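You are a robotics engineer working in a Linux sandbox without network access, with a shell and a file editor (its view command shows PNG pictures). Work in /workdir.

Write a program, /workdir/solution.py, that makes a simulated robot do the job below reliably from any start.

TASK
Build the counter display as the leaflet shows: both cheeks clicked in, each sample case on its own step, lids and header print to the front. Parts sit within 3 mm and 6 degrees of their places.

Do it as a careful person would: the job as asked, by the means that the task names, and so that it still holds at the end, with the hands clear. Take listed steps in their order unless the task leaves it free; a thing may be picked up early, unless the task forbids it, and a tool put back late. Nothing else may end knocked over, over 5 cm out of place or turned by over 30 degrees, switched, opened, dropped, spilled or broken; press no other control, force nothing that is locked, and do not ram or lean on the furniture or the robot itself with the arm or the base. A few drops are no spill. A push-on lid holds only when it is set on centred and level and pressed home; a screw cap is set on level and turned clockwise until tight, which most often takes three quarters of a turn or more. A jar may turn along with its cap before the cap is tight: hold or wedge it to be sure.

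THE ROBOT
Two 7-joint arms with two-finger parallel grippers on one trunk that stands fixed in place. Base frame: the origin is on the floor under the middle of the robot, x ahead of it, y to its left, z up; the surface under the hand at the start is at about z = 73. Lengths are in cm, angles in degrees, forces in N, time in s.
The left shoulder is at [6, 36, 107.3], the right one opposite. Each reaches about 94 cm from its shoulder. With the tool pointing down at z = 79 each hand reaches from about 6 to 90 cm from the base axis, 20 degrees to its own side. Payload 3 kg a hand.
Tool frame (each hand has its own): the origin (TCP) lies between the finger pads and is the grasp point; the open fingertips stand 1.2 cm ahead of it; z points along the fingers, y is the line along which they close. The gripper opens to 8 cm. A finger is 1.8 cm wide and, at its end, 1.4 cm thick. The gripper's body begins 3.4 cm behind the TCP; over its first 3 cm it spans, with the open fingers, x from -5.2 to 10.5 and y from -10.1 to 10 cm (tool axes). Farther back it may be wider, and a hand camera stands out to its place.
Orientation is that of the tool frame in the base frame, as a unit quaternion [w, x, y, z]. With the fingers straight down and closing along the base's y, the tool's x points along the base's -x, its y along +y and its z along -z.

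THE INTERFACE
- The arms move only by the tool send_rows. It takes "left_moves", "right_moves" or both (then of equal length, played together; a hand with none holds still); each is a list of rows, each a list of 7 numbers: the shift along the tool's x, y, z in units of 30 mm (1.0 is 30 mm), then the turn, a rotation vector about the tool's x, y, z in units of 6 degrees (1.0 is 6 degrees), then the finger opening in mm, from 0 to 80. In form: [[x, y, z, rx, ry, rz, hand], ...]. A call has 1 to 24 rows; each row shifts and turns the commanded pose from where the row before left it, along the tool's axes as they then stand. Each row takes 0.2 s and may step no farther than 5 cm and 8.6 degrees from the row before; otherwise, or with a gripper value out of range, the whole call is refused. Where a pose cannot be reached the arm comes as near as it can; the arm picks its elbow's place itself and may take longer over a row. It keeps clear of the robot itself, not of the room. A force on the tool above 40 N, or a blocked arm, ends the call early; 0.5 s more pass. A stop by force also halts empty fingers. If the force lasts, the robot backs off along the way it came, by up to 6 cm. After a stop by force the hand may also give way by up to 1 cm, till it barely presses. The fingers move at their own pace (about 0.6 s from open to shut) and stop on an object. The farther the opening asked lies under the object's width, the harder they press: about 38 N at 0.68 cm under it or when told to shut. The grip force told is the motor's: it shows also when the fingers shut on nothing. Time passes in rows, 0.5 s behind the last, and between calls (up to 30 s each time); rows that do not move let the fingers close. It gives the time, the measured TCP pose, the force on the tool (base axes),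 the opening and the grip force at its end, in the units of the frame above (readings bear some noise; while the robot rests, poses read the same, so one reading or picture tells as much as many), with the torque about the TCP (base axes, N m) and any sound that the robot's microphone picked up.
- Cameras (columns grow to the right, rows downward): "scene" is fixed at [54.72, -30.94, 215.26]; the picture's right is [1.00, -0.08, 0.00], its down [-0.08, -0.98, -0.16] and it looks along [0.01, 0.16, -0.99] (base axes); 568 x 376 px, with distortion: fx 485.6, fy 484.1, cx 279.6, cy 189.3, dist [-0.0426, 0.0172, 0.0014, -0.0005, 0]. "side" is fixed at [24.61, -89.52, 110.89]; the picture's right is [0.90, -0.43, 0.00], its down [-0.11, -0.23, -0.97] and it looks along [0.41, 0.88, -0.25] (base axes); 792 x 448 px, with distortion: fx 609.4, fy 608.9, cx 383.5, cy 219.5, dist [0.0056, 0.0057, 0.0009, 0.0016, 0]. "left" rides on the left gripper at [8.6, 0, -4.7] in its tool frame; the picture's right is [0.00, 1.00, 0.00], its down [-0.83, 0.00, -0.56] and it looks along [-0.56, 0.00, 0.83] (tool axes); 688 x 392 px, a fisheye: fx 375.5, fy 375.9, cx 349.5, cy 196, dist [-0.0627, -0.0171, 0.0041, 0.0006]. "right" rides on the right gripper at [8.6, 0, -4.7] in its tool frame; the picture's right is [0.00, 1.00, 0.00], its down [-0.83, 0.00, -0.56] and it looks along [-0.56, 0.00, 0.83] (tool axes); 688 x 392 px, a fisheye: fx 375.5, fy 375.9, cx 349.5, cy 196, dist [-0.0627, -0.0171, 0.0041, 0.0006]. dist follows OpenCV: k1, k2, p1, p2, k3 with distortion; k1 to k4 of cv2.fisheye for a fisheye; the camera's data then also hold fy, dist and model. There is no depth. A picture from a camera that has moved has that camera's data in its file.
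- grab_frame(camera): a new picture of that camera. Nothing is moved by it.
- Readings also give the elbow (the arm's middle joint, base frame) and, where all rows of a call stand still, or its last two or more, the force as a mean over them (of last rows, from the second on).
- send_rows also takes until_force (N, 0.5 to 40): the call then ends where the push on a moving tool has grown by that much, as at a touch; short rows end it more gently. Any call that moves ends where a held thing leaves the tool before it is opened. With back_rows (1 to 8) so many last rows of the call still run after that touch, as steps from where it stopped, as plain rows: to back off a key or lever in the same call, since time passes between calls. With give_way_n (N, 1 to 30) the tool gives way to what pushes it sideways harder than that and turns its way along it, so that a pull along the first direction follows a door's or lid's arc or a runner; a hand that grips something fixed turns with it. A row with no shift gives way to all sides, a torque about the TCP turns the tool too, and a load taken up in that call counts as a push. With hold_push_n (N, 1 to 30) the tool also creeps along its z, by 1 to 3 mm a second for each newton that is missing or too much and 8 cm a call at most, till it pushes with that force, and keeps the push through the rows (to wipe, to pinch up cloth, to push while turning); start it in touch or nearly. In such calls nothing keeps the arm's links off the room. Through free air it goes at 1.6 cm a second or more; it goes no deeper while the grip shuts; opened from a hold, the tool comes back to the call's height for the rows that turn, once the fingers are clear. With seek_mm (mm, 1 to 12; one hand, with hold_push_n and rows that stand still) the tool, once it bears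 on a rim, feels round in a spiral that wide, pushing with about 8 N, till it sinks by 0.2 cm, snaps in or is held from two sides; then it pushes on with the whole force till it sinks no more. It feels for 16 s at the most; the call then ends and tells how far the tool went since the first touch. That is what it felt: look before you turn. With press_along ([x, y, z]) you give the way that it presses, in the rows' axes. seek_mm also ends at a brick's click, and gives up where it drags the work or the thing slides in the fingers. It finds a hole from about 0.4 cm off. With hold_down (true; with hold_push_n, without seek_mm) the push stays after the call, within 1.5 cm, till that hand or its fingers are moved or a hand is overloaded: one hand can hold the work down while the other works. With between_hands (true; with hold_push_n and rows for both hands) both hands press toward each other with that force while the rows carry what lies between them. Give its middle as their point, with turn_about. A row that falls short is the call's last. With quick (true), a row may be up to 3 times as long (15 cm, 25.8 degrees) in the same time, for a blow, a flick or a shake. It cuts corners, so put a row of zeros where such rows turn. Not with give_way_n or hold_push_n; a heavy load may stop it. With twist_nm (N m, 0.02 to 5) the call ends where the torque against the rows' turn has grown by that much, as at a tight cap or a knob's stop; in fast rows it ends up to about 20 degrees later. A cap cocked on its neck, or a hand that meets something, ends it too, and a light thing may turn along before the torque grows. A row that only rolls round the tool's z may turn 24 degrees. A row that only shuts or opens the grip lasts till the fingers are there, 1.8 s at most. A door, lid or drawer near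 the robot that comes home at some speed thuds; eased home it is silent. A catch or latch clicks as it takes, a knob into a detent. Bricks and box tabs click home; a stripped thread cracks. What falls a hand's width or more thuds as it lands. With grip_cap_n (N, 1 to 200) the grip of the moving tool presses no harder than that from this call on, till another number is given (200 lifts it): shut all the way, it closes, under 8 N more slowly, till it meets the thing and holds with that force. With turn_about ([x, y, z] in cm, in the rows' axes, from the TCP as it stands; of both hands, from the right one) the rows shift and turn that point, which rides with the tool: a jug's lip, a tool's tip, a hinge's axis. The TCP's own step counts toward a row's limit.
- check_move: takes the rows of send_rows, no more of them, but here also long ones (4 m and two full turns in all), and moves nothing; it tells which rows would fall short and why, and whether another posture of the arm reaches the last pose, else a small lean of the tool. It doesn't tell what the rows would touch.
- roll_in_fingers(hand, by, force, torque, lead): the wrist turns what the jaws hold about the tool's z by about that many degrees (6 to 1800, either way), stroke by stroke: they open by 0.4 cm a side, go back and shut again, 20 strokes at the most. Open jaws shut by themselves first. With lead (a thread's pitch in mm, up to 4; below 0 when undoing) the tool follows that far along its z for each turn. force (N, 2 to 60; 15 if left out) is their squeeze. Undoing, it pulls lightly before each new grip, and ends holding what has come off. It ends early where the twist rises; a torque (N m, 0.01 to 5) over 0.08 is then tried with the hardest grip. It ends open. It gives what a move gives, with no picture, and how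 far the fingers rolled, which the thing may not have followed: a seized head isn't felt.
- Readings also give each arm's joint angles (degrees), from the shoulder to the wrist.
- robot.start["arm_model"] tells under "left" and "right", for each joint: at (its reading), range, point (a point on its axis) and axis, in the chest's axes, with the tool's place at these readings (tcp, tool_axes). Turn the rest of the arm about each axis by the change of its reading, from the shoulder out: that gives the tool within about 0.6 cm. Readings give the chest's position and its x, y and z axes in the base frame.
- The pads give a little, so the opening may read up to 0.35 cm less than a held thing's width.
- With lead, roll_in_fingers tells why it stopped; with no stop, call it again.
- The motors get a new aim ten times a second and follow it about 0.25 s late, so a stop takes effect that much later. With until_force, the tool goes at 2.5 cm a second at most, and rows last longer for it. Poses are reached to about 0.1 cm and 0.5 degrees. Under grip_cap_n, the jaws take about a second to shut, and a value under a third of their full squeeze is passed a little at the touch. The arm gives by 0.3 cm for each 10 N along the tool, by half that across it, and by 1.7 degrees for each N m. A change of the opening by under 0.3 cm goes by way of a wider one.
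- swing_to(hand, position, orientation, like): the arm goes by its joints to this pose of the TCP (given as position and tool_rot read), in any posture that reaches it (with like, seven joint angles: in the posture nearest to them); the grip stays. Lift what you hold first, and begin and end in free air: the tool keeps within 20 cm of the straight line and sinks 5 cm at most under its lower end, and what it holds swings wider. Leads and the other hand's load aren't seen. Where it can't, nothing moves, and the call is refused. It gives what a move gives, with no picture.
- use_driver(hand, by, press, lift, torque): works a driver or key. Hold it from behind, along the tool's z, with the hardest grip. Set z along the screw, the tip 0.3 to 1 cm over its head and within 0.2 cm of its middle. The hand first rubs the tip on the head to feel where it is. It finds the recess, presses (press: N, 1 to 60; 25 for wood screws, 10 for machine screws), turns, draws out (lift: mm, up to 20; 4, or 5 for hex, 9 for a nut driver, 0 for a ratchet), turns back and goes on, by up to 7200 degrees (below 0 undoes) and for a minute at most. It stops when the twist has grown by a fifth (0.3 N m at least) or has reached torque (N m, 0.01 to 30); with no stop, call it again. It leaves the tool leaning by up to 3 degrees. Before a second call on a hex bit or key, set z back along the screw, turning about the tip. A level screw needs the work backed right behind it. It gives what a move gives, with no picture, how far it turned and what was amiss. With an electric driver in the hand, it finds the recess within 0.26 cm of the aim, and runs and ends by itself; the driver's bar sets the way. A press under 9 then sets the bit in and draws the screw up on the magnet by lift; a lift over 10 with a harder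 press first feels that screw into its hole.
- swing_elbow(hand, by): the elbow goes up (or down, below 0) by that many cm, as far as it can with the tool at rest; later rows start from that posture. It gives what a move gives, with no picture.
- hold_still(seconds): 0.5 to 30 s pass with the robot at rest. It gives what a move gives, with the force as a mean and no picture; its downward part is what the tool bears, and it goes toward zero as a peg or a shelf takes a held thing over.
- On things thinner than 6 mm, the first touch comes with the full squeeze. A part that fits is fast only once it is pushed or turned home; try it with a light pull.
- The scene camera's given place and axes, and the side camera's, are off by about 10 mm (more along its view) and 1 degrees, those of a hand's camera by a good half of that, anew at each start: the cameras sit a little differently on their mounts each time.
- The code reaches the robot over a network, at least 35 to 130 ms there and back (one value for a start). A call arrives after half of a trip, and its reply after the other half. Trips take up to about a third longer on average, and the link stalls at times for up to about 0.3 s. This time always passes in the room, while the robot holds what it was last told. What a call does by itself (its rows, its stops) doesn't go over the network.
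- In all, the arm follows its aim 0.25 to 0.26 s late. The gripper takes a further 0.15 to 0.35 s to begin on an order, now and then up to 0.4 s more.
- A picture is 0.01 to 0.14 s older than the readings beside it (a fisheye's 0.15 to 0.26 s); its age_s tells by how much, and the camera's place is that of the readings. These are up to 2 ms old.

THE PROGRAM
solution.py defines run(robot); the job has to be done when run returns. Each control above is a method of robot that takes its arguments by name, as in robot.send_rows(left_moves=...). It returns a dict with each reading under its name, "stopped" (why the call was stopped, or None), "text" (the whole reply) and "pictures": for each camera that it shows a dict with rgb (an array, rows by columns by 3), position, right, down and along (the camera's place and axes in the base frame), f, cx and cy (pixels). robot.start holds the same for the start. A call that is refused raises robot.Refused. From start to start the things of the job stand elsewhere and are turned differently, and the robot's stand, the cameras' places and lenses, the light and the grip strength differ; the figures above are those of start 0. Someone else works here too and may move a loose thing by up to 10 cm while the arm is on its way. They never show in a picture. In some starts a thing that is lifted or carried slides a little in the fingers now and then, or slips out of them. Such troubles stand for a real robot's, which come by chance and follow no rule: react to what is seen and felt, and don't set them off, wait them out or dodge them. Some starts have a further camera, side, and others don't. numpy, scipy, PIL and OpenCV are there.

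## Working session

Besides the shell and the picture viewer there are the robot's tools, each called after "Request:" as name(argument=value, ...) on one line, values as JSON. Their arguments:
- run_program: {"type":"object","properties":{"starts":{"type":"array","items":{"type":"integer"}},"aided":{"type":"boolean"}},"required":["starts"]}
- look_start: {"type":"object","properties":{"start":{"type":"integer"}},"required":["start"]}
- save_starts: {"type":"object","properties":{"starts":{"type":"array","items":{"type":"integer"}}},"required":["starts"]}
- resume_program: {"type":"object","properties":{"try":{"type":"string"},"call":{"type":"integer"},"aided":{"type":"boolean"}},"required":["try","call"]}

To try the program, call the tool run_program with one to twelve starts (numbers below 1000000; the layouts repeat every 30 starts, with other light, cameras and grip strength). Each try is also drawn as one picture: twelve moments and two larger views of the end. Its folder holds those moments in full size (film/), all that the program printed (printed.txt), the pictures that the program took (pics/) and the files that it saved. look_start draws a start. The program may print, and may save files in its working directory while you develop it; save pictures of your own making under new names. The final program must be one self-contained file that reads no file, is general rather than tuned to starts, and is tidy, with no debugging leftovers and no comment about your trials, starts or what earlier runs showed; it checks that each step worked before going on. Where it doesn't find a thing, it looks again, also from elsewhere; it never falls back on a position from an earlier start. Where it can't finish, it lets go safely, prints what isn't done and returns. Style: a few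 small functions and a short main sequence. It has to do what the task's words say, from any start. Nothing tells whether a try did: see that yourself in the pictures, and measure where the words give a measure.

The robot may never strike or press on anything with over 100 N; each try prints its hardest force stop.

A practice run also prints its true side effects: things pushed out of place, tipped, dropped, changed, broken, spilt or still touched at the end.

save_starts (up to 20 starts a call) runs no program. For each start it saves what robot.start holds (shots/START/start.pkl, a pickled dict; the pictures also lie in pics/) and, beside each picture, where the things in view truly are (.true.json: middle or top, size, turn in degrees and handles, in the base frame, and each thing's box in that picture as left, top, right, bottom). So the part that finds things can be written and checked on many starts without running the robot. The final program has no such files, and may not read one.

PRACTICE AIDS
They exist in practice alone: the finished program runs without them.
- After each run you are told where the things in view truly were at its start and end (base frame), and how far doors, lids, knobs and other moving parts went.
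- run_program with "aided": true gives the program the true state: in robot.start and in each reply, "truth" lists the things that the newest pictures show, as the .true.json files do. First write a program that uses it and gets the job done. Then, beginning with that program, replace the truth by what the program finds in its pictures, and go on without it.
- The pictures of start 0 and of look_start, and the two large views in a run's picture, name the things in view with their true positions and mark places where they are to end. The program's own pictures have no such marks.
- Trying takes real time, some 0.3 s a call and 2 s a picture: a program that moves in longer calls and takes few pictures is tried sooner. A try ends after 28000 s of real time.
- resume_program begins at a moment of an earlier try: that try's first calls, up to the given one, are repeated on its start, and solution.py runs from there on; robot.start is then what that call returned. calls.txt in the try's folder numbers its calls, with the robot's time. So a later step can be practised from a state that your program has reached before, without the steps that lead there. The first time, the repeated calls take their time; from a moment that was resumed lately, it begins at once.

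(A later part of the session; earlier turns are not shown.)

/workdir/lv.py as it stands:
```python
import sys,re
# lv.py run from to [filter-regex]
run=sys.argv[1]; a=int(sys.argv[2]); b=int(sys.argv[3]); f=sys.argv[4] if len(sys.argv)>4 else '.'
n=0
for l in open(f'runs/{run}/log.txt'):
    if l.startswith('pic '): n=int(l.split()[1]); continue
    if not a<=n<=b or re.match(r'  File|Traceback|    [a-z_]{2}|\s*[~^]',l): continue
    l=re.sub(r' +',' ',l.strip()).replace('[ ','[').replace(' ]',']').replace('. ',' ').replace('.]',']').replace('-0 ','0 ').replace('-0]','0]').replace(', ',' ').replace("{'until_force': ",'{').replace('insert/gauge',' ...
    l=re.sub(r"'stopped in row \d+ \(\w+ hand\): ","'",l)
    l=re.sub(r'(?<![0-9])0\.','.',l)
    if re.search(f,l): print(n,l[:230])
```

```bash
cd /workdir && cat x1.py; echo ------; cat x2.py; echo ------; cat t27.py; echo -----; cat t29.py; echo -----; cat t30.py; echo ----; cat tdev.py; cat build.sh f.sh; cat vd.py; cat show.py; ls runs; nproc
```

```text
def T_(robot, key):
    t = robot.grab_frame(camera='scene').get('truth'); t = t['things'] if isinstance(t, dict) else t
    t = [q for q in t if key in q['name']]
    print(key, [(q['centre'], q['yaw'], q['tilt']) for q in t]); return t[0] if t else None
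def run(robot):
    b = Bench(robot); a = b.arms[-1]
    a.go(tool((45, -42, 110), 0)); b.arms[1].go(tool((45, 42, 110), 0))
    t = T_(robot, 'red sample'); c = np.array(t['centre'])
    a.opening = 3.4
    a.go(tool((c[0], c[1], 90), 90)); a.go(tool((c[0], c[1], 81.7), 90 + t['yaw'] + 90), 1); a.fingers(0)
    a.go(up(a.aim, 0.5)); a.go(pose((0,-13,0))@a.aim, 2); a.go(up(a.aim, -0.4)); a.fingers(3.0); a.go(up(a.aim, 1.0), 1); a.go(pose((-5, 0, 0)) @ a.aim, 0.5); a.go(up(a.aim, 15))
    a.go(tool((45, -42, 110), 0))
    t = T_(robot, 'red sample'); c = np.array(t['centre'])
    if t['tilt'] != 90: return
    a.opening = 8
    F = pose((c[0], c[1], 76.7), (0, 0, t['yaw'] % 180 - 90))        # top centre, x across the case
    a.go(up(F, 15) @ tool((0, 0, 0), 90)); a.picture()
    def hand(x, depth, tilt):                                     # x: of the near fingertip's inner edge
        return F @ pose((x, 0, -depth), (0, tilt, 0)) @ pose((-4.015, 0, 1.2)) @ tool((0, 0, 0), 90)
    x = 4.0
    for attempt, (d0, force) in enumerate(((0.35, 10), (0.25, 15), (0.2, 25))):
        a.go(hand(x + .5, -1, 6)); a.go(hand(x + .5, 0.5, 6), 1)
        path = steps(a.aim, hand(x - 1.5, d0, 5), 0.15) + steps(hand(x - 1.5, d0, 5), hand(x - 2.3, d0, 0), 0.1) + steps(hand(x - 2.3, d0, 0), hand(x - 2.7, 1.5, 0), 0.15)
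        r = a.send(path, until_force=force)
        print(attempt, r and r[:30], (inv(F) @ a.pose)[:3, 3], a.reply['right_ft_force'], a.reply['right_ft_torque'], a.width)
        if not r: break
        x = (inv(F) @ a.pose)[0, 3] + 4
        a.go(up(a.aim, 1.5))
    a.picture()
    a.fingers(0); print(a.width, a.reply['right_grip_force'])
    a.go(up(a.aim, 6), 1); print(a.width); a.picture(); T_(robot, 'red sample')
------

def T_(robot, key):
    t = robot.grab_frame(camera='scene').get('truth'); t = t['things'] if isinstance(t, dict) else t
    t = [q for q in t if key in q['name']]
    return t[0] if t else None
def run(robot):
    b = Bench(robot); a = b.arms[-1]; l = b.arms[1]; b.parts = []
    a.go(tool((45, -42, 110), 0)); l.go(tool((45, 42, 110), 0))
    for col in ('black', 'yellow'):
        t = T_(robot, col + ' sample'); c = np.array(t['centre'])
        a.opening = 3.4
        a.go(tool((c[0], c[1], 100), 90)); a.go(tool((c[0], c[1], 81), 90 + t['yaw'] + 90), 2); a.fingers(0)
        a.go(up(a.aim, 25)); 
        for yaw, lean in ((90, 80), (45, 70)):
            a.go(tool((52, -8, 108), 90, 0)); a.go(pose((52, -8, 108), (0, 0, yaw)) @ tool((0, 0, 0), 0, lean) )
            l.go(tool((52, 14, 113), -90, 45)); l.picture()
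            l.go(tool((42, 8, 116), -50, 30)); l.picture(); l.go(tool((45, 30, 115), -50, 0))
        a.go(tool((c[0], c[1], 100), 90)); a.go(tool((c[0], c[1], 81.2), 90), 2); a.fingers(3.4); a.go(up(a.aim, 15))
------
from show import *
import types
def bench_of(run,n):
    v,P,A=load(run,n); b=Bench.__new__(Bench); b.foot=P[0]; b.parts=P; b.arms={}
    for nm,s in (('left',1),('right',-1)):
        a=Arm.__new__(Arm); Part.__init__(a,nm,A[nm].shape,A[nm].local); a.side=s; a.load=None; a.aim=a.pose; b.arms[s]=a
    return b
if __name__=='__main__':
  for run,n,k in (('013_start12',30,0),('013_start12',71,4),('013_start18',32,0)):
    b=bench_of(run,n); lips=[p for p in b.parts if p.kind=='lip']; part=lips[k]
    print(run,n,[(p.name,six(inv(b.foot.pose)@p.pose).round(2).tolist()) for p in b.parts if p.kind=='header' or p is part])
    goal=b.foot.pose@pose((4*k-10,0,1.8+2*k)); shape=hand_shape(2.2); others=[p for p in b.parts if p is not part]
    for arm,grip in grips(b,part)[:7]:
        start,end=upright(part.pose)@grip,goal@grip
        print(arm.name,grip[:3,3],arm.reaches(start),arm.reaches(end),[min((round(clearance(shape,T,[o]),2),o.name) for o in others) for T in (start,end)],round(clearance(shape,grip,[Part('a lip',LIP,np.eye(4))]),2))
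-----
from t27 import *
def trial(run,ns,name,side):
    b=bench_of(run,ns[0]); b.board=Part('board',FOOT,b.foot.pose); views=[load(run,n)[0] for n in ns]
    for p in b.parts: p.name=p.name.replace('clear','white')
    cands=[p for p in b.parts if name in p.name and p.base is None]
    part=min(cands,key=lambda p:support(views,b.parts,p))
    t0=time.time()
    try: locate(b,views,[part],side)
    except Trouble as e: print(e)
    key=name.split()[0]+' sample' if 'case' in name else 'lip' if 'lip' in name else name
    c=apply(part.pose,part.shape.middle); t=min((t for v in views for t in v.truth if key in t['name']),key=lambda t:norm(c-t['centre']))
    print(run,name,'sup %.2f'%support(views,b.parts,part),'err',c-t['centre'],'tilt %.0f'%math.degrees(math.acos(min(1,part.pose[2,2]))),t['tilt'],'yaw %.0f'%heading(part.pose),t['yaw'],'%.0fs'%(time.time()-t0))
    return [draw(v,b.parts,[part],sc=.8) for v in views]
def after(run,n):
    return [k for k in range(n+1,n+9) if os.path.exists(f'runs/{run}/p{k:03d}.pkl') and load(run,k)[0].tag.endswith('locate')][:3]
if __name__=='__main__':
  ims=[]
  for run,n,name,side in (('013_start18',93,'red case',-1),('013_start26',45,'lip',1),('011_start7',74,'yellow case',-1),('011_start3',24,'right cheek',-1),('013_start19',57,'lip',1),('013_start19',28,'right cheek',-1),('013_start27',77,'green case',-1),('013_start12',50,'lip',1)):
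    ns=after(run,n)
    if ns: ims+=trial(run,ns,name,side)[:3]
  grid(ims[:12],3)
-----
from t27 import *
rails=[(14.2,15,-44,44,0,2.4)]
for s in (1,-1):
    for x in np.arange(5)*4.6-14.5: rails.append((x+s*.2,x+s*.9,23.5,31.5,0,1.2))
    rails.append((9.3+s*.2,9.3+s*.9,23.5,31.5,0,2.4))
    for y in (14.5,-14.5): rails.append((-6,4,y+s*.45,y+s*1.15,0,1.2))
S=boxes(*[(min(r[:2]),max(r[:2]))+r[2:] for r in rails]); S.creased=True
ims=[]
for run,n in (('013_start26',48),('013_start26',49),('013_start18',96),('013_start18',98)):
    v,P,A=load(run,n); F=load(run,17)[1][0].pose; b=Part('board',S,F); ims.append(draw(v,[b],sc=1.2))
grid(ims,2)
----
import pickle,time,sys,glob,os
for f in ('a_geometry','b_vision','c_find','d_arms','e_survey','f_job'): exec(open(f'/workdir/src/{f}.py').read())
kind=lambda p:p.kind
np.set_printoptions(precision=2,suppress=True,linewidth=170)
def loadv(path,cams):
    a=pickle.load(open(path,'rb')); h=a['hand']
    v=View(a['pic'],cams[h],a['last'][h+'_width']); t=a['truth']; v.truth=t['things'] if isinstance(t,dict) else t; v.last=a['last']
    return v
def draw(view,parts,show=None,sc=1.4,gam=0.6,rot=True):
    im=(255*(view.rgb[:,:,::-1]/255.)**gam).astype(np.uint8)
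    im=cv2.resize(im,None,fx=sc,fy=sc,interpolation=cv2.INTER_CUBIC)
    for _,p,_,uv,_ in outlines([view],parts,show or parts):
        for u in uv: cv2.circle(im,tuple(int(round(x*16)) for x in (u+.5)*sc-.5),12,(255,0,255),-1,cv2.LINE_AA,4)
    return im[::-1,::-1].copy() if rot else im
def grid(ims,cols,out='v/a.png'):
    ims=list(ims)
    while len(ims)%cols: ims.append(ims[0]*0)
    cv2.imwrite(out,np.vstack([np.hstack(ims[i:i+cols]) for i in range(0,len(ims),cols)]))
cd /workdir
if [ "$1" = final ]; then cat src/[a-y]_*.py > solution.py; else cat src/[a-z]_*.py > solution.py; fi
python -m pyflakes solution.py 2>/dev/null; python -c "import ast;ast.parse(open('solution.py').read())"; wc -l solution.py
f () 
{ 
    python lv.py $1 $2 $3 '^(r|l) |PRINT|GRIP|TRACK|FOUND' | sed -E 's/ e \[[^]]*\]//; s/\] \[[^]]*\] w/] w/' | cut -c1-${4:-150}
}
# verdict from the truth at the end of aided runs
import pickle,glob,sys,os,numpy as np,re
for run in sorted(sum((glob.glob('runs/'+g) for g in sys.argv[1:]),[]),key=lambda r:[int(x) for x in re.findall(r'\d+',r)]):
    T={}
    ts=[t for f in sorted(glob.glob(run+'/p[0-9]*.pkl'))[-6:] for t in pickle.load(open(f,'rb'))['truth'] if 'lip' not in t['name']]
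    end=pickle.load(open(run+'/end.pkl','rb')) if os.path.exists(run+'/end.pkl') else []
    for t in ts+end: T[t['name']]=t
    f=T['stepped display foot']; c0=np.array(f['centre'])-(0,0,4.9); yaw=np.radians((f['yaw']+45)%90-45)
    lips=np.array([t['centre'] for t in end if 'lip' in t['name'] and abs(t['centre'][1]-c0[1])<1.5]).reshape(-1,3)
    if len(lips)>3:
        P=np.vstack([lips,f['centre']]); k=np.polyfit(P[:,0]-c0[0],P[:,1],1); yaw=np.clip(k[0],yaw-.009,yaw+.009); c0[1]=np.mean(P[:,1]-yaw*(P[:,0]-c0[0]))
    R=np.array([[np.cos(yaw),np.sin(yaw),0],[-np.sin(yaw),np.cos(yaw),0],[0,0,1]]); out=[]
    want={f'{c} sample case':(4*i-8,0,5.8+2*i) for i,c in enumerate('black red yellow green blue'.split())}
    want.update({'header card':(10,0,17.4),'left cheek':(0,6.8,8.4),'right cheek':(0,-6.8,8.4)})
    for k,w in want.items():
        if k not in T: out.append(k[:3]+'?'); continue
        e=R@(T[k]['centre']-c0)-w; dy=(T[k]['yaw']-f['yaw']+180)%360-180
        if 'case' in k or abs(e).max()>.25: out.append(f"{k[:3]} {e[0]:.2f},{e[1]:.2f}"+(f" z{e[2]:.1f}" if abs(e[2])>.15 else '')+(f" YAW{dy:.0f}" if abs(dy)>3 and 'cheek' not in k else '')+(f" TILT{T[k]['tilt']}" if T[k]['tilt']>2 else '')+('!!' if np.linalg.norm(e)>.28 else ''))
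    print(os.path.basename(run),f"foot {f['centre'][:2]} {f['yaw']:.0f} lips {len(lips)} dz {np.abs((lips[:,2]-74.2-3.7+.1)%2-.1).max() if len(lips) else 0:.1f} |",'  '.join(out))
# show.py run cols scale n1 n2 ... : pictures with the outlines as the program believed them when taken
from tdev import *
def shape_of(n):
    k=n.split()[-1]
    return {'foot':FOOT,'lip':LIP,'case':CASE,'header':HEADER}.get(k) or cheek_shape(1 if 'left' in n else -1)
def load(run,n,later=0):
    a=pickle.load(open(f'runs/{run}/p{n:03d}.pkl','rb')); ps,arms=a['state']
    cam=Camera(); cam.local=arms[a['hand']][2]
    v=View(a['pic'],cam,a['last'][a['hand']+'_width']); v.truth=a['truth']; v.last=a['last']; v.tag=a['tag']; v.n=n
    A={h:Part(h,hand_shape(round(w,1)),T) for h,(T,w,c) in arms.items()}
    for h in A: A[h].camera=cam if h==a['hand'] else None
    P=[Part(nm,shape_of(nm),T) for nm,T,b in ps]
    for p,(nm,T,b) in zip(P,ps):
        if b: p.put(T,P[0] if b=='foot' else A[b])
    return v,P,A
if __name__=='__main__':
    ims=[]
    for n in sys.argv[4:]:
        run=sys.argv[1]
        if ':' in n: run,n=n.split(':')
        plain=n.endswith('p'); v,P,A=load(run,int(n.rstrip('p')))
        im=draw(v,[] if plain else P+[x for x in A.values() if x.camera is None],sc=float(sys.argv[3]))
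        cv2.putText(im,f'{run} {n} {v.tag}',(5,15),0,.5,(0,255,255)); ims.append(im)
    grid(ims,int(sys.argv[2]))
005_start4
006_start15
006_start16
006_start2
006_start22
006_start23
006_start7
008_start0
008_start1
008_start14
008_start22
008_start23
008_start28
009_start0
009_start14
009_start17
009_start23
009_start28
009_start9
010_start10
010_start11
010_start12
010_start13
010_start14
010_start2
010_start3
010_start5
010_start7
010_start8
011_start11
011_start12
011_start14
011_start2
011_start3
011_start7
012_start11
013_start11
013_start12
013_start18
013_start19
013_start20
013_start21
013_start24
013_start25
013_start26
013_start27
013_start29
013_start6
014_start18
015_start25
016_start25
017_start25
018_start24
018_start25
019_start25
2
```

View /workdir/start0/pics/000_scene.png

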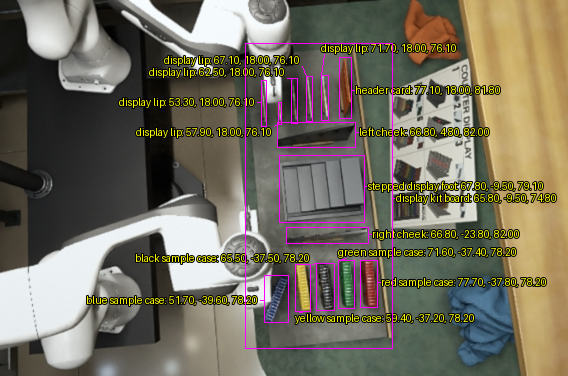

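View /workdir/start0/pics/000_side.png

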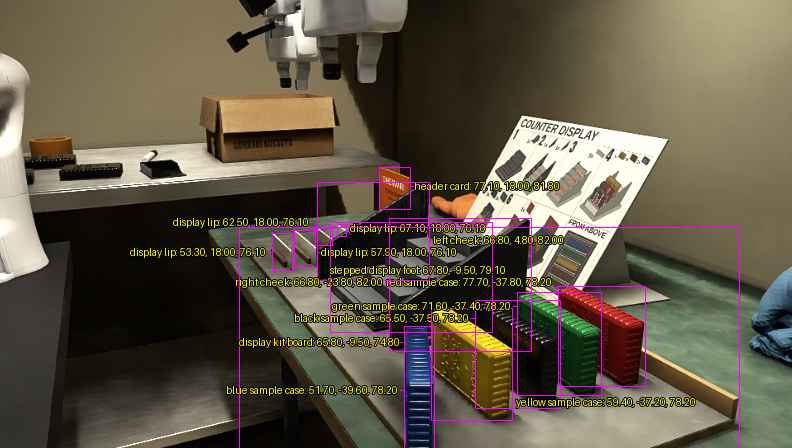

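```bash
cd /workdir && cat t31.py; echo ----; cat t32.py; echo ----; cat t26.py; python t26.py '01[0-3]*' 2>&1 | tail -30; cat runs/013_start29/printed.txt | head -20
```

```text
from t27 import *
out=[]
for run in sorted(glob.glob('runs/013*')):
    run=run[5:]; L=open(f'runs/{run}/log.txt').read().split('\n'); n=0; tag=''
    for l in L:
        if l.startswith('pic '): n=int(l.split()[1]); tag=l.split()[3]
        if l.startswith('  contrast') and 'case' in l and 'None' not in l:
            name=' '.join(l.split()[1:3]); v,P,A=load(run,n); p=[q for q in P if q.name==name][0]
            if 'inspect' in tag:
                track([v],P,p,(.3,.3,.01,.01,.01,1),(0.6,0.5,0,0,0,4),(.1,.1,1,1,1,1))
            else: track([v],P,p,STANDING,(1,1,0,0,0,6),(.1,.1,1,1,1,1.5))
            c0=print_contrast(v,p,P); f=face_picture(v,p,P,(1.6,6.3)); p.local=p.local@p.flip(0); c1=print_contrast(v,p,P)
            out.append((run,tag,name,c0,c1,f))
pickle.dump(out,open('faces2.pkl','wb'))
for tag in ('read_face','inspect'):
  for col in COLOURS: print(tag,col,' '.join('%.1f/%.1f'%(o[3] or 0,o[4] or 0) for o in out if tag in o[1] and col in o[2]))
----
from tdev import *
out=pickle.load(open('faces2.pkl','rb'))
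rows=[]
for tag in ('read_face','inspect'):
  ims=[];profs=[]
  for col in COLOURS:
    fs=[o[5] for o in out if tag in o[1] and col in o[2]]
    D=[]
    for rgb,seen,across,z in fs:
        grey=cv2.GaussianBlur(np.sqrt(rgb.clip(0).max(2)+10),(0,0),1.2); d=abs(grey-cv2.GaussianBlur(grey,(1,0),0,sigmaY=3)); D.append(np.where(seen,d/np.median(d[seen]),np.nan))
    m=np.nan_to_num(np.nanmean(D,0))
    a=np.vstack([(255*(fs[k][0][::-1,:,::-1].clip(0,255)/255)**.6).astype(np.uint8) for k in (0,3)]+[np.repeat((m[::-1]*45).clip(0,255).astype(np.uint8)[...,None],3,2)])
    ims.append(a); profs.append(np.nanmean(D,(0,1)))
  rows.append(np.hstack(ims)); p=np.mean(profs,0); print(tag,' '.join('%.1f:%.1f'%(a,x) for a,x in zip(across[0,::6],p[::6])))
cv2.imwrite('v/a.png',cv2.resize(np.vstack(rows),None,fx=1.3,fy=1.3))
----
# where parts lay right after each slip-out
import pickle,glob,sys,re,os,numpy as np
for run in sorted(sum((glob.glob('runs/'+g) for g in sys.argv[1:]),[])):
    if not os.path.exists(run+'/log.txt'): continue
    for m in re.finditer(r'the (\w+) ?(\w*) slipped out.*pic (\d+)',open(run+'/printed.txt').read()):
        n=int(m[3]); key={'case':m[1]+' sample','lip':'lip','cheek':m[1]+' cheek'}.get(m[2],'header')
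        T=[t for k in range(n+1,n+6) if os.path.exists(f'{run}/p{k:03d}.pkl') for t in pickle.load(open(f'{run}/p{k:03d}.pkl','rb'))['truth']]
        f=[t for t in T if 'foot' in t['name']]
        if not f: print(run,m[0],'no truth'); continue
        c=np.array(f[0]['centre'])-(0,0,4.9)
        S={(tuple(np.round(t['centre']-c,1).tolist()),t['yaw'],t['tilt']) for t in T if key in t['name']}
        if key=='lip': S={s for s in S if s[2]>1 or 2<abs(s[0][1])<26} or 'in holder or slot'
        print(run[5:],m[1],m[2],n,S)
010_start12 red case 62 {((9.7, -28.6, 4.0), -92.0, 0)}
010_start3 red case 64 {((6.6, -21.4, 4.0), -91.0, 0)}
010_start7 blue case 78 {((-14.8, -27.0, 4.0), -76.0, 0)}
010_start7 blue case 83 {((-29.1, -48.2, -73.0), -112.0, 90)}
011_start3 right cheek 24 {((-0.3, -7.6, 7.8), -93.0, 18), ((-0.3, -8.1, 13.3), -90.0, 4)}
011_start7 yellow case 74 {((-3.2, -14.3, 5.1), -177.0, 0)}
013_start12 clear lip 50 {((-2.3, 25.1, 1.9), -87.0, 0)}
013_start18 red case 93 {((8.1, -33.3, 1.2), -91.0, 90)}
013_start19 right cheek 28 {((-2.2, -13.8, 7.8), -90.0, 0)}
013_start19 clear lip 57 {((-6.1, 20.7, 2.5), -87.0, 6)}
013_start26 clear lip 45 {((-4.9, 18.4, 1.3), -75.0, 90)}
013_start27 green case 77 {((3.2, -23.5, 4.0), -87.0, 0)}
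the fingers met something at the clear lip | pic 34
the header is no longer where it was | pic 97
t 923.7 pics 108 cpu 126 | pic 108
```

```bash
cd /workdir && . ./f.sh; f 013_start29 30 40 190 | head -60; echo; f 013_start29 95 100 190 | head -30; python show.py 013_start29 3 0.8 30 33 34 37 97 98
```

```text
30 TRACK gauge foot moved [.04 .23 0 0 0 .26] err [-.16 .16 0 .64 0] sup .92
30 TRACK gauge right cheek moved [0 -.01 -.04 .03 0 -.04] err [.21 -.02 .01 -.51 0] sup .80
30 r insert/enter 2 [67.22 -5.93 86.05] F [1.2 -1.3 -2.7] w .8 t 199.3
30 r insert/enter 1 [67.21 -5.92 85.71] F [-.4 -2.1 -1.9] w .8 t 200.1
30 r insert/enter 1 [67.18 -5.85 85.43] F [.8 -2.5 -2.0] w .8 t 200.8
30 r insert/enter 5 {3} [67.26 -5.79 84.04] F [.2 .9 -1.8] w .8 t 202.4
30 r insert/enter 12 {3} [67.01 -5.84 84.05] F [.2 -.7 -1.6] w .8 t 204.3 ['touch']
30 r insert/enter 4 {5} [67.41 -5.81 83.52] F [1.5 .5 -1.5] w .8 t 205.6
30 r insert 4 {6} [67.33 -5.82 83.05] F [1.3 1.0 -.7] w .8 t 207.1 ['touch']
30 r insert 10 {18} [67.34 -5.83 82.92] F [2.6 .9 .6] w .8 t 209.7 ['heard: snap' 'touch']
30 r 4 [67.34 -5.83 82.92] F [.2 -.2 .2] w 2.98 t 211.8
30 r 3 [67.2 -5.83 88.33] F [-1.2 .2 .0] w 2.98 t 213.0
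30 r inspect 12 [45.24 -41.89 110.16] F [-.3 .7 -.1] w 2.98 t 216.1
30 l inspect 3 [55.18 8.59 87.88] F [.7 .5 -.7] w 8.03 t 217.3
32 TRACK inspect foot moved [-.29 .2 0 0 0 .22] err [-.25 .16 0 .86 0] sup .84
32 TRACK inspect right cheek moved [.01 -.01 -.13 -.11 .13 -.12] err [-.25 .18 -.13 -.26 0] sup .82
32 GRIP header left [0 0 12.6] tips 11.40 lean 0 cpu .1
32 l slide_header/pick 2 [55.14 8.62 92.37] F [-.5 .3 -.2] w 3.02 t 223.2
32 l slide_header/pick 10 [77.16 28.19 92.43] F [-.5 .8 -.8] w 3.02 t 225.9
32 l slide_header/pick 1 [77.11 28.03 91.78] F [-.6 .5 -.4] w 3.02 t 226.7
33 TRACK slide_header/pick header moved [.06 -.05 0 0 -.14 -.84] err [-.1 .02 0 .25 1] sup .91
33 l slide_header/pick 1 [77.24 27.94 91.2] F [.6 -.6 .6] w 3.02 t 228.9
33 l slide_header/pick 9 {4} [77.31 28.08 86.79] F [.2 1.1 .1] w 3.02 t 231.3
33 l slide_header/pick 4 [77.29 28.08 86.8] F [-.3 .1 -.3] w .26 t 233.1
33 l slide_header 1 [77.31 27.97 86.87] F [-.7 .7 .1] w .26 t 233.8
33 l slide_header 6 [77.15 22.06 86.99] F [2.1 .1 .0] w .25 t 235.6
33 l slide_header 2 {3} [77.22 21.99 86.8] F [1.6 .4 .4] w .25 t 236.7 ['touch']
33 l slide_header 4 [77.14 22.04 86.81] F [.7 -.7 .1] w 2.96 t 238.5
33 l slide_header 3 [77.17 22 92.13] F [.2 -.7 -.2] w 2.96 t 239.7
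33 GRIP clear lip left [0 2.5 2.8] tips 1.60 lean 0 cpu .0
33 l pick 1 [77.12 22.02 92.4] F [-.2 .2 .2] w 2.18 t 241.0
33 l pick 3 [71.64 30.68 92.52] F [.7 .2 .5] w 2.18 t 242.2
33 l pick 4 [71.91 30.73 80.9] F [-.1 .3 6.9] w 2.18 t 243.5
34 TRACK pick clear lip moved [-.07 0 0 0 .03 -.26] err [-.18 .21 0 -.06 0] sup .81
34 l pick 1 [71.85 30.69 80.78] F [.3 1.1 16.9] w 2.18 t 245.6
34 l pick 7 {4} [71.95 30.62 80.7] F [-.4 .0 1.7] w 2.18 t 246.7 ['touch']
34 PRINT the fingers met something at the clear lip
34 l look_again 4 [71.96 30.62 80.71] F [-.3 .6 -.1] w 3.27 t 248.2
34 l look_again 3 [71.89 30.69 85.57] F [-.3 -.4 -.6] w 3.27 t 249.4
34 r look_again 4 [45.27 -41.92 110.18] F [.1 .0 -.1] w 3.27 t 250.8
34 r look_again 3 [45.36 -41.84 115.16] F [-.4 -.3 .2] w 3.27 t 251.9
34 l look_again 2 [71.94 30.63 90.14] F [.1 -.3 .1] w 7.99 t 253.4
34 l look_again 18 [55.82 -7.07 99.5] F [.6 .5 .2] w 7.99 t 257.6
35 l look_again 13 [45.39 42.22 109.99] F [-.2 -1.3 .4] w 7.99 t 261.9
35 r look_again 14 [55.67 9.24 99.64] F [-.2 -.8 -.2] w 7.95 t 266.1
36 TRACK look_again foot moved [.11 -.13 0 0 0 -.13] err [-.14 .03 0 .73 0] sup .92
36 r look_again/locate 14 [44.8 -42.04 110.03] F [.8 -.4 .4] w 7.95 t 272.6
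36 l look_again/locate 6 [58.37 30.09 99.45] F [.6 -.5 .4] w 7.99 t 275.1
37 l look_again/locate 12 [55.36 29.02 97.06] F [-.1 -.7 -.1] w 7.99 t 281.6
38 l look_again/locate 4 [71.45 29.56 97.07] F [-.2 .3 .0] w 7.99 t 284.1
39 FOUND [('clear lip' .91)]
39 GRIP clear lip left [0 2.5 2.87] tips 1.60 lean 5 cpu .1
39 l pick 4 [71.64 30.46 92.54] F [.5 -.8 .2] w 2.22 t 289.3
39 l pick 3 [71.78 30.53 80.76] F [-1.3 .8 .8] w 2.22 t 290.4
40 TRACK pick clear lip moved [-.13 .01 0 0 .02 .12] err [-.18 .05 .01 .26 0] sup .81
40 l pick 1 [71.42 30.52 80.03] F [.2 .5 .0] w 2.22 t 292.7
40 l pick 6 {4} [71.47 30.47 77.03] F [.7 .4 -.1] w 2.22 t 294.4
40 l pick 4 [71.55 30.48 77.08] F [2.6 .2 -.9] w .24 t 296.2
40 l insert 3 [71.43 30.5 78.9] F [-.1 -.9 -1.0] w .24 t 297.3
40 l insert 4 [71.59 30.66 92.49] F [.0 -1.1 .5] w .24 t 298.9

95 TRACK inspect foot moved [.03 -.03 0 0 0 -.02] err [-.22 .05 0 .02 0] sup .74
95 TRACK inspect blue case moved [.08 .16 0 0 0 -.66] err [-.04 -.15 0 .36 0] sup .67
95 r read_face 13 [45.31 -42.2 110.02] F [.5 .4 -.7] w 7.97 t 815.6
95 l read_face 9 [70.45 21.71 100.06] F [.1 -.2 .7] w 7.95 t 818.0
96 TRACK read_face header moved [-.32 -.64 0 .02 -.5 4.16] err [.06 -.22 0 5.13 3] sup .50
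96 GRIP header left [0 0 12.79] tips 11.40 lean 15 cpu .1
96 l pick 14 [76.8 21.25 92.01] F [.1 -.3 -.1] w 3.03 t 823.6
97 TRACK pick header moved [.68 .01 0 0 -1.92 .91] err [.48 -.17 0 6.04 3] sup .40
97 PRINT the header is no longer where it was
97 l look_again 4 [76.83 21.3 91.98] F [.7 .4 -.7] w 3.3 t 826.5
97 l look_again 3 [76.99 21.43 96.9] F [.0 -.1 .1] w 3.3 t 827.7
97 l look_again 17 [55.6 -7.26 99.31] F [.4 .3 .3] w 8.01 t 831.7
98 l look_again 13 [45.23 41.76 110.11] F [.8 .8 .2] w 8.01 t 836.9
98 r look_again 14 [55.01 9.42 99.54] F [-.2 -.3 .9] w 7.97 t 841.0
99 TRACK look_again foot moved [.1 .01 0 0 0 .07] err [-.12 .06 0 .09 0] sup .78
99 r look_again/locate 14 [45.19 -42.05 110.13] F [.2 .0 .5] w 7.97 t 849.6
99 l look_again/locate 6 [58.23 30.03 99.7] F [-.3 -.2 .5] w 8.01 t 852.2
100 l look_again/locate 12 [54.79 29.23 97.03] F [.9 .7 .0] w 8.01 t 856.3
```

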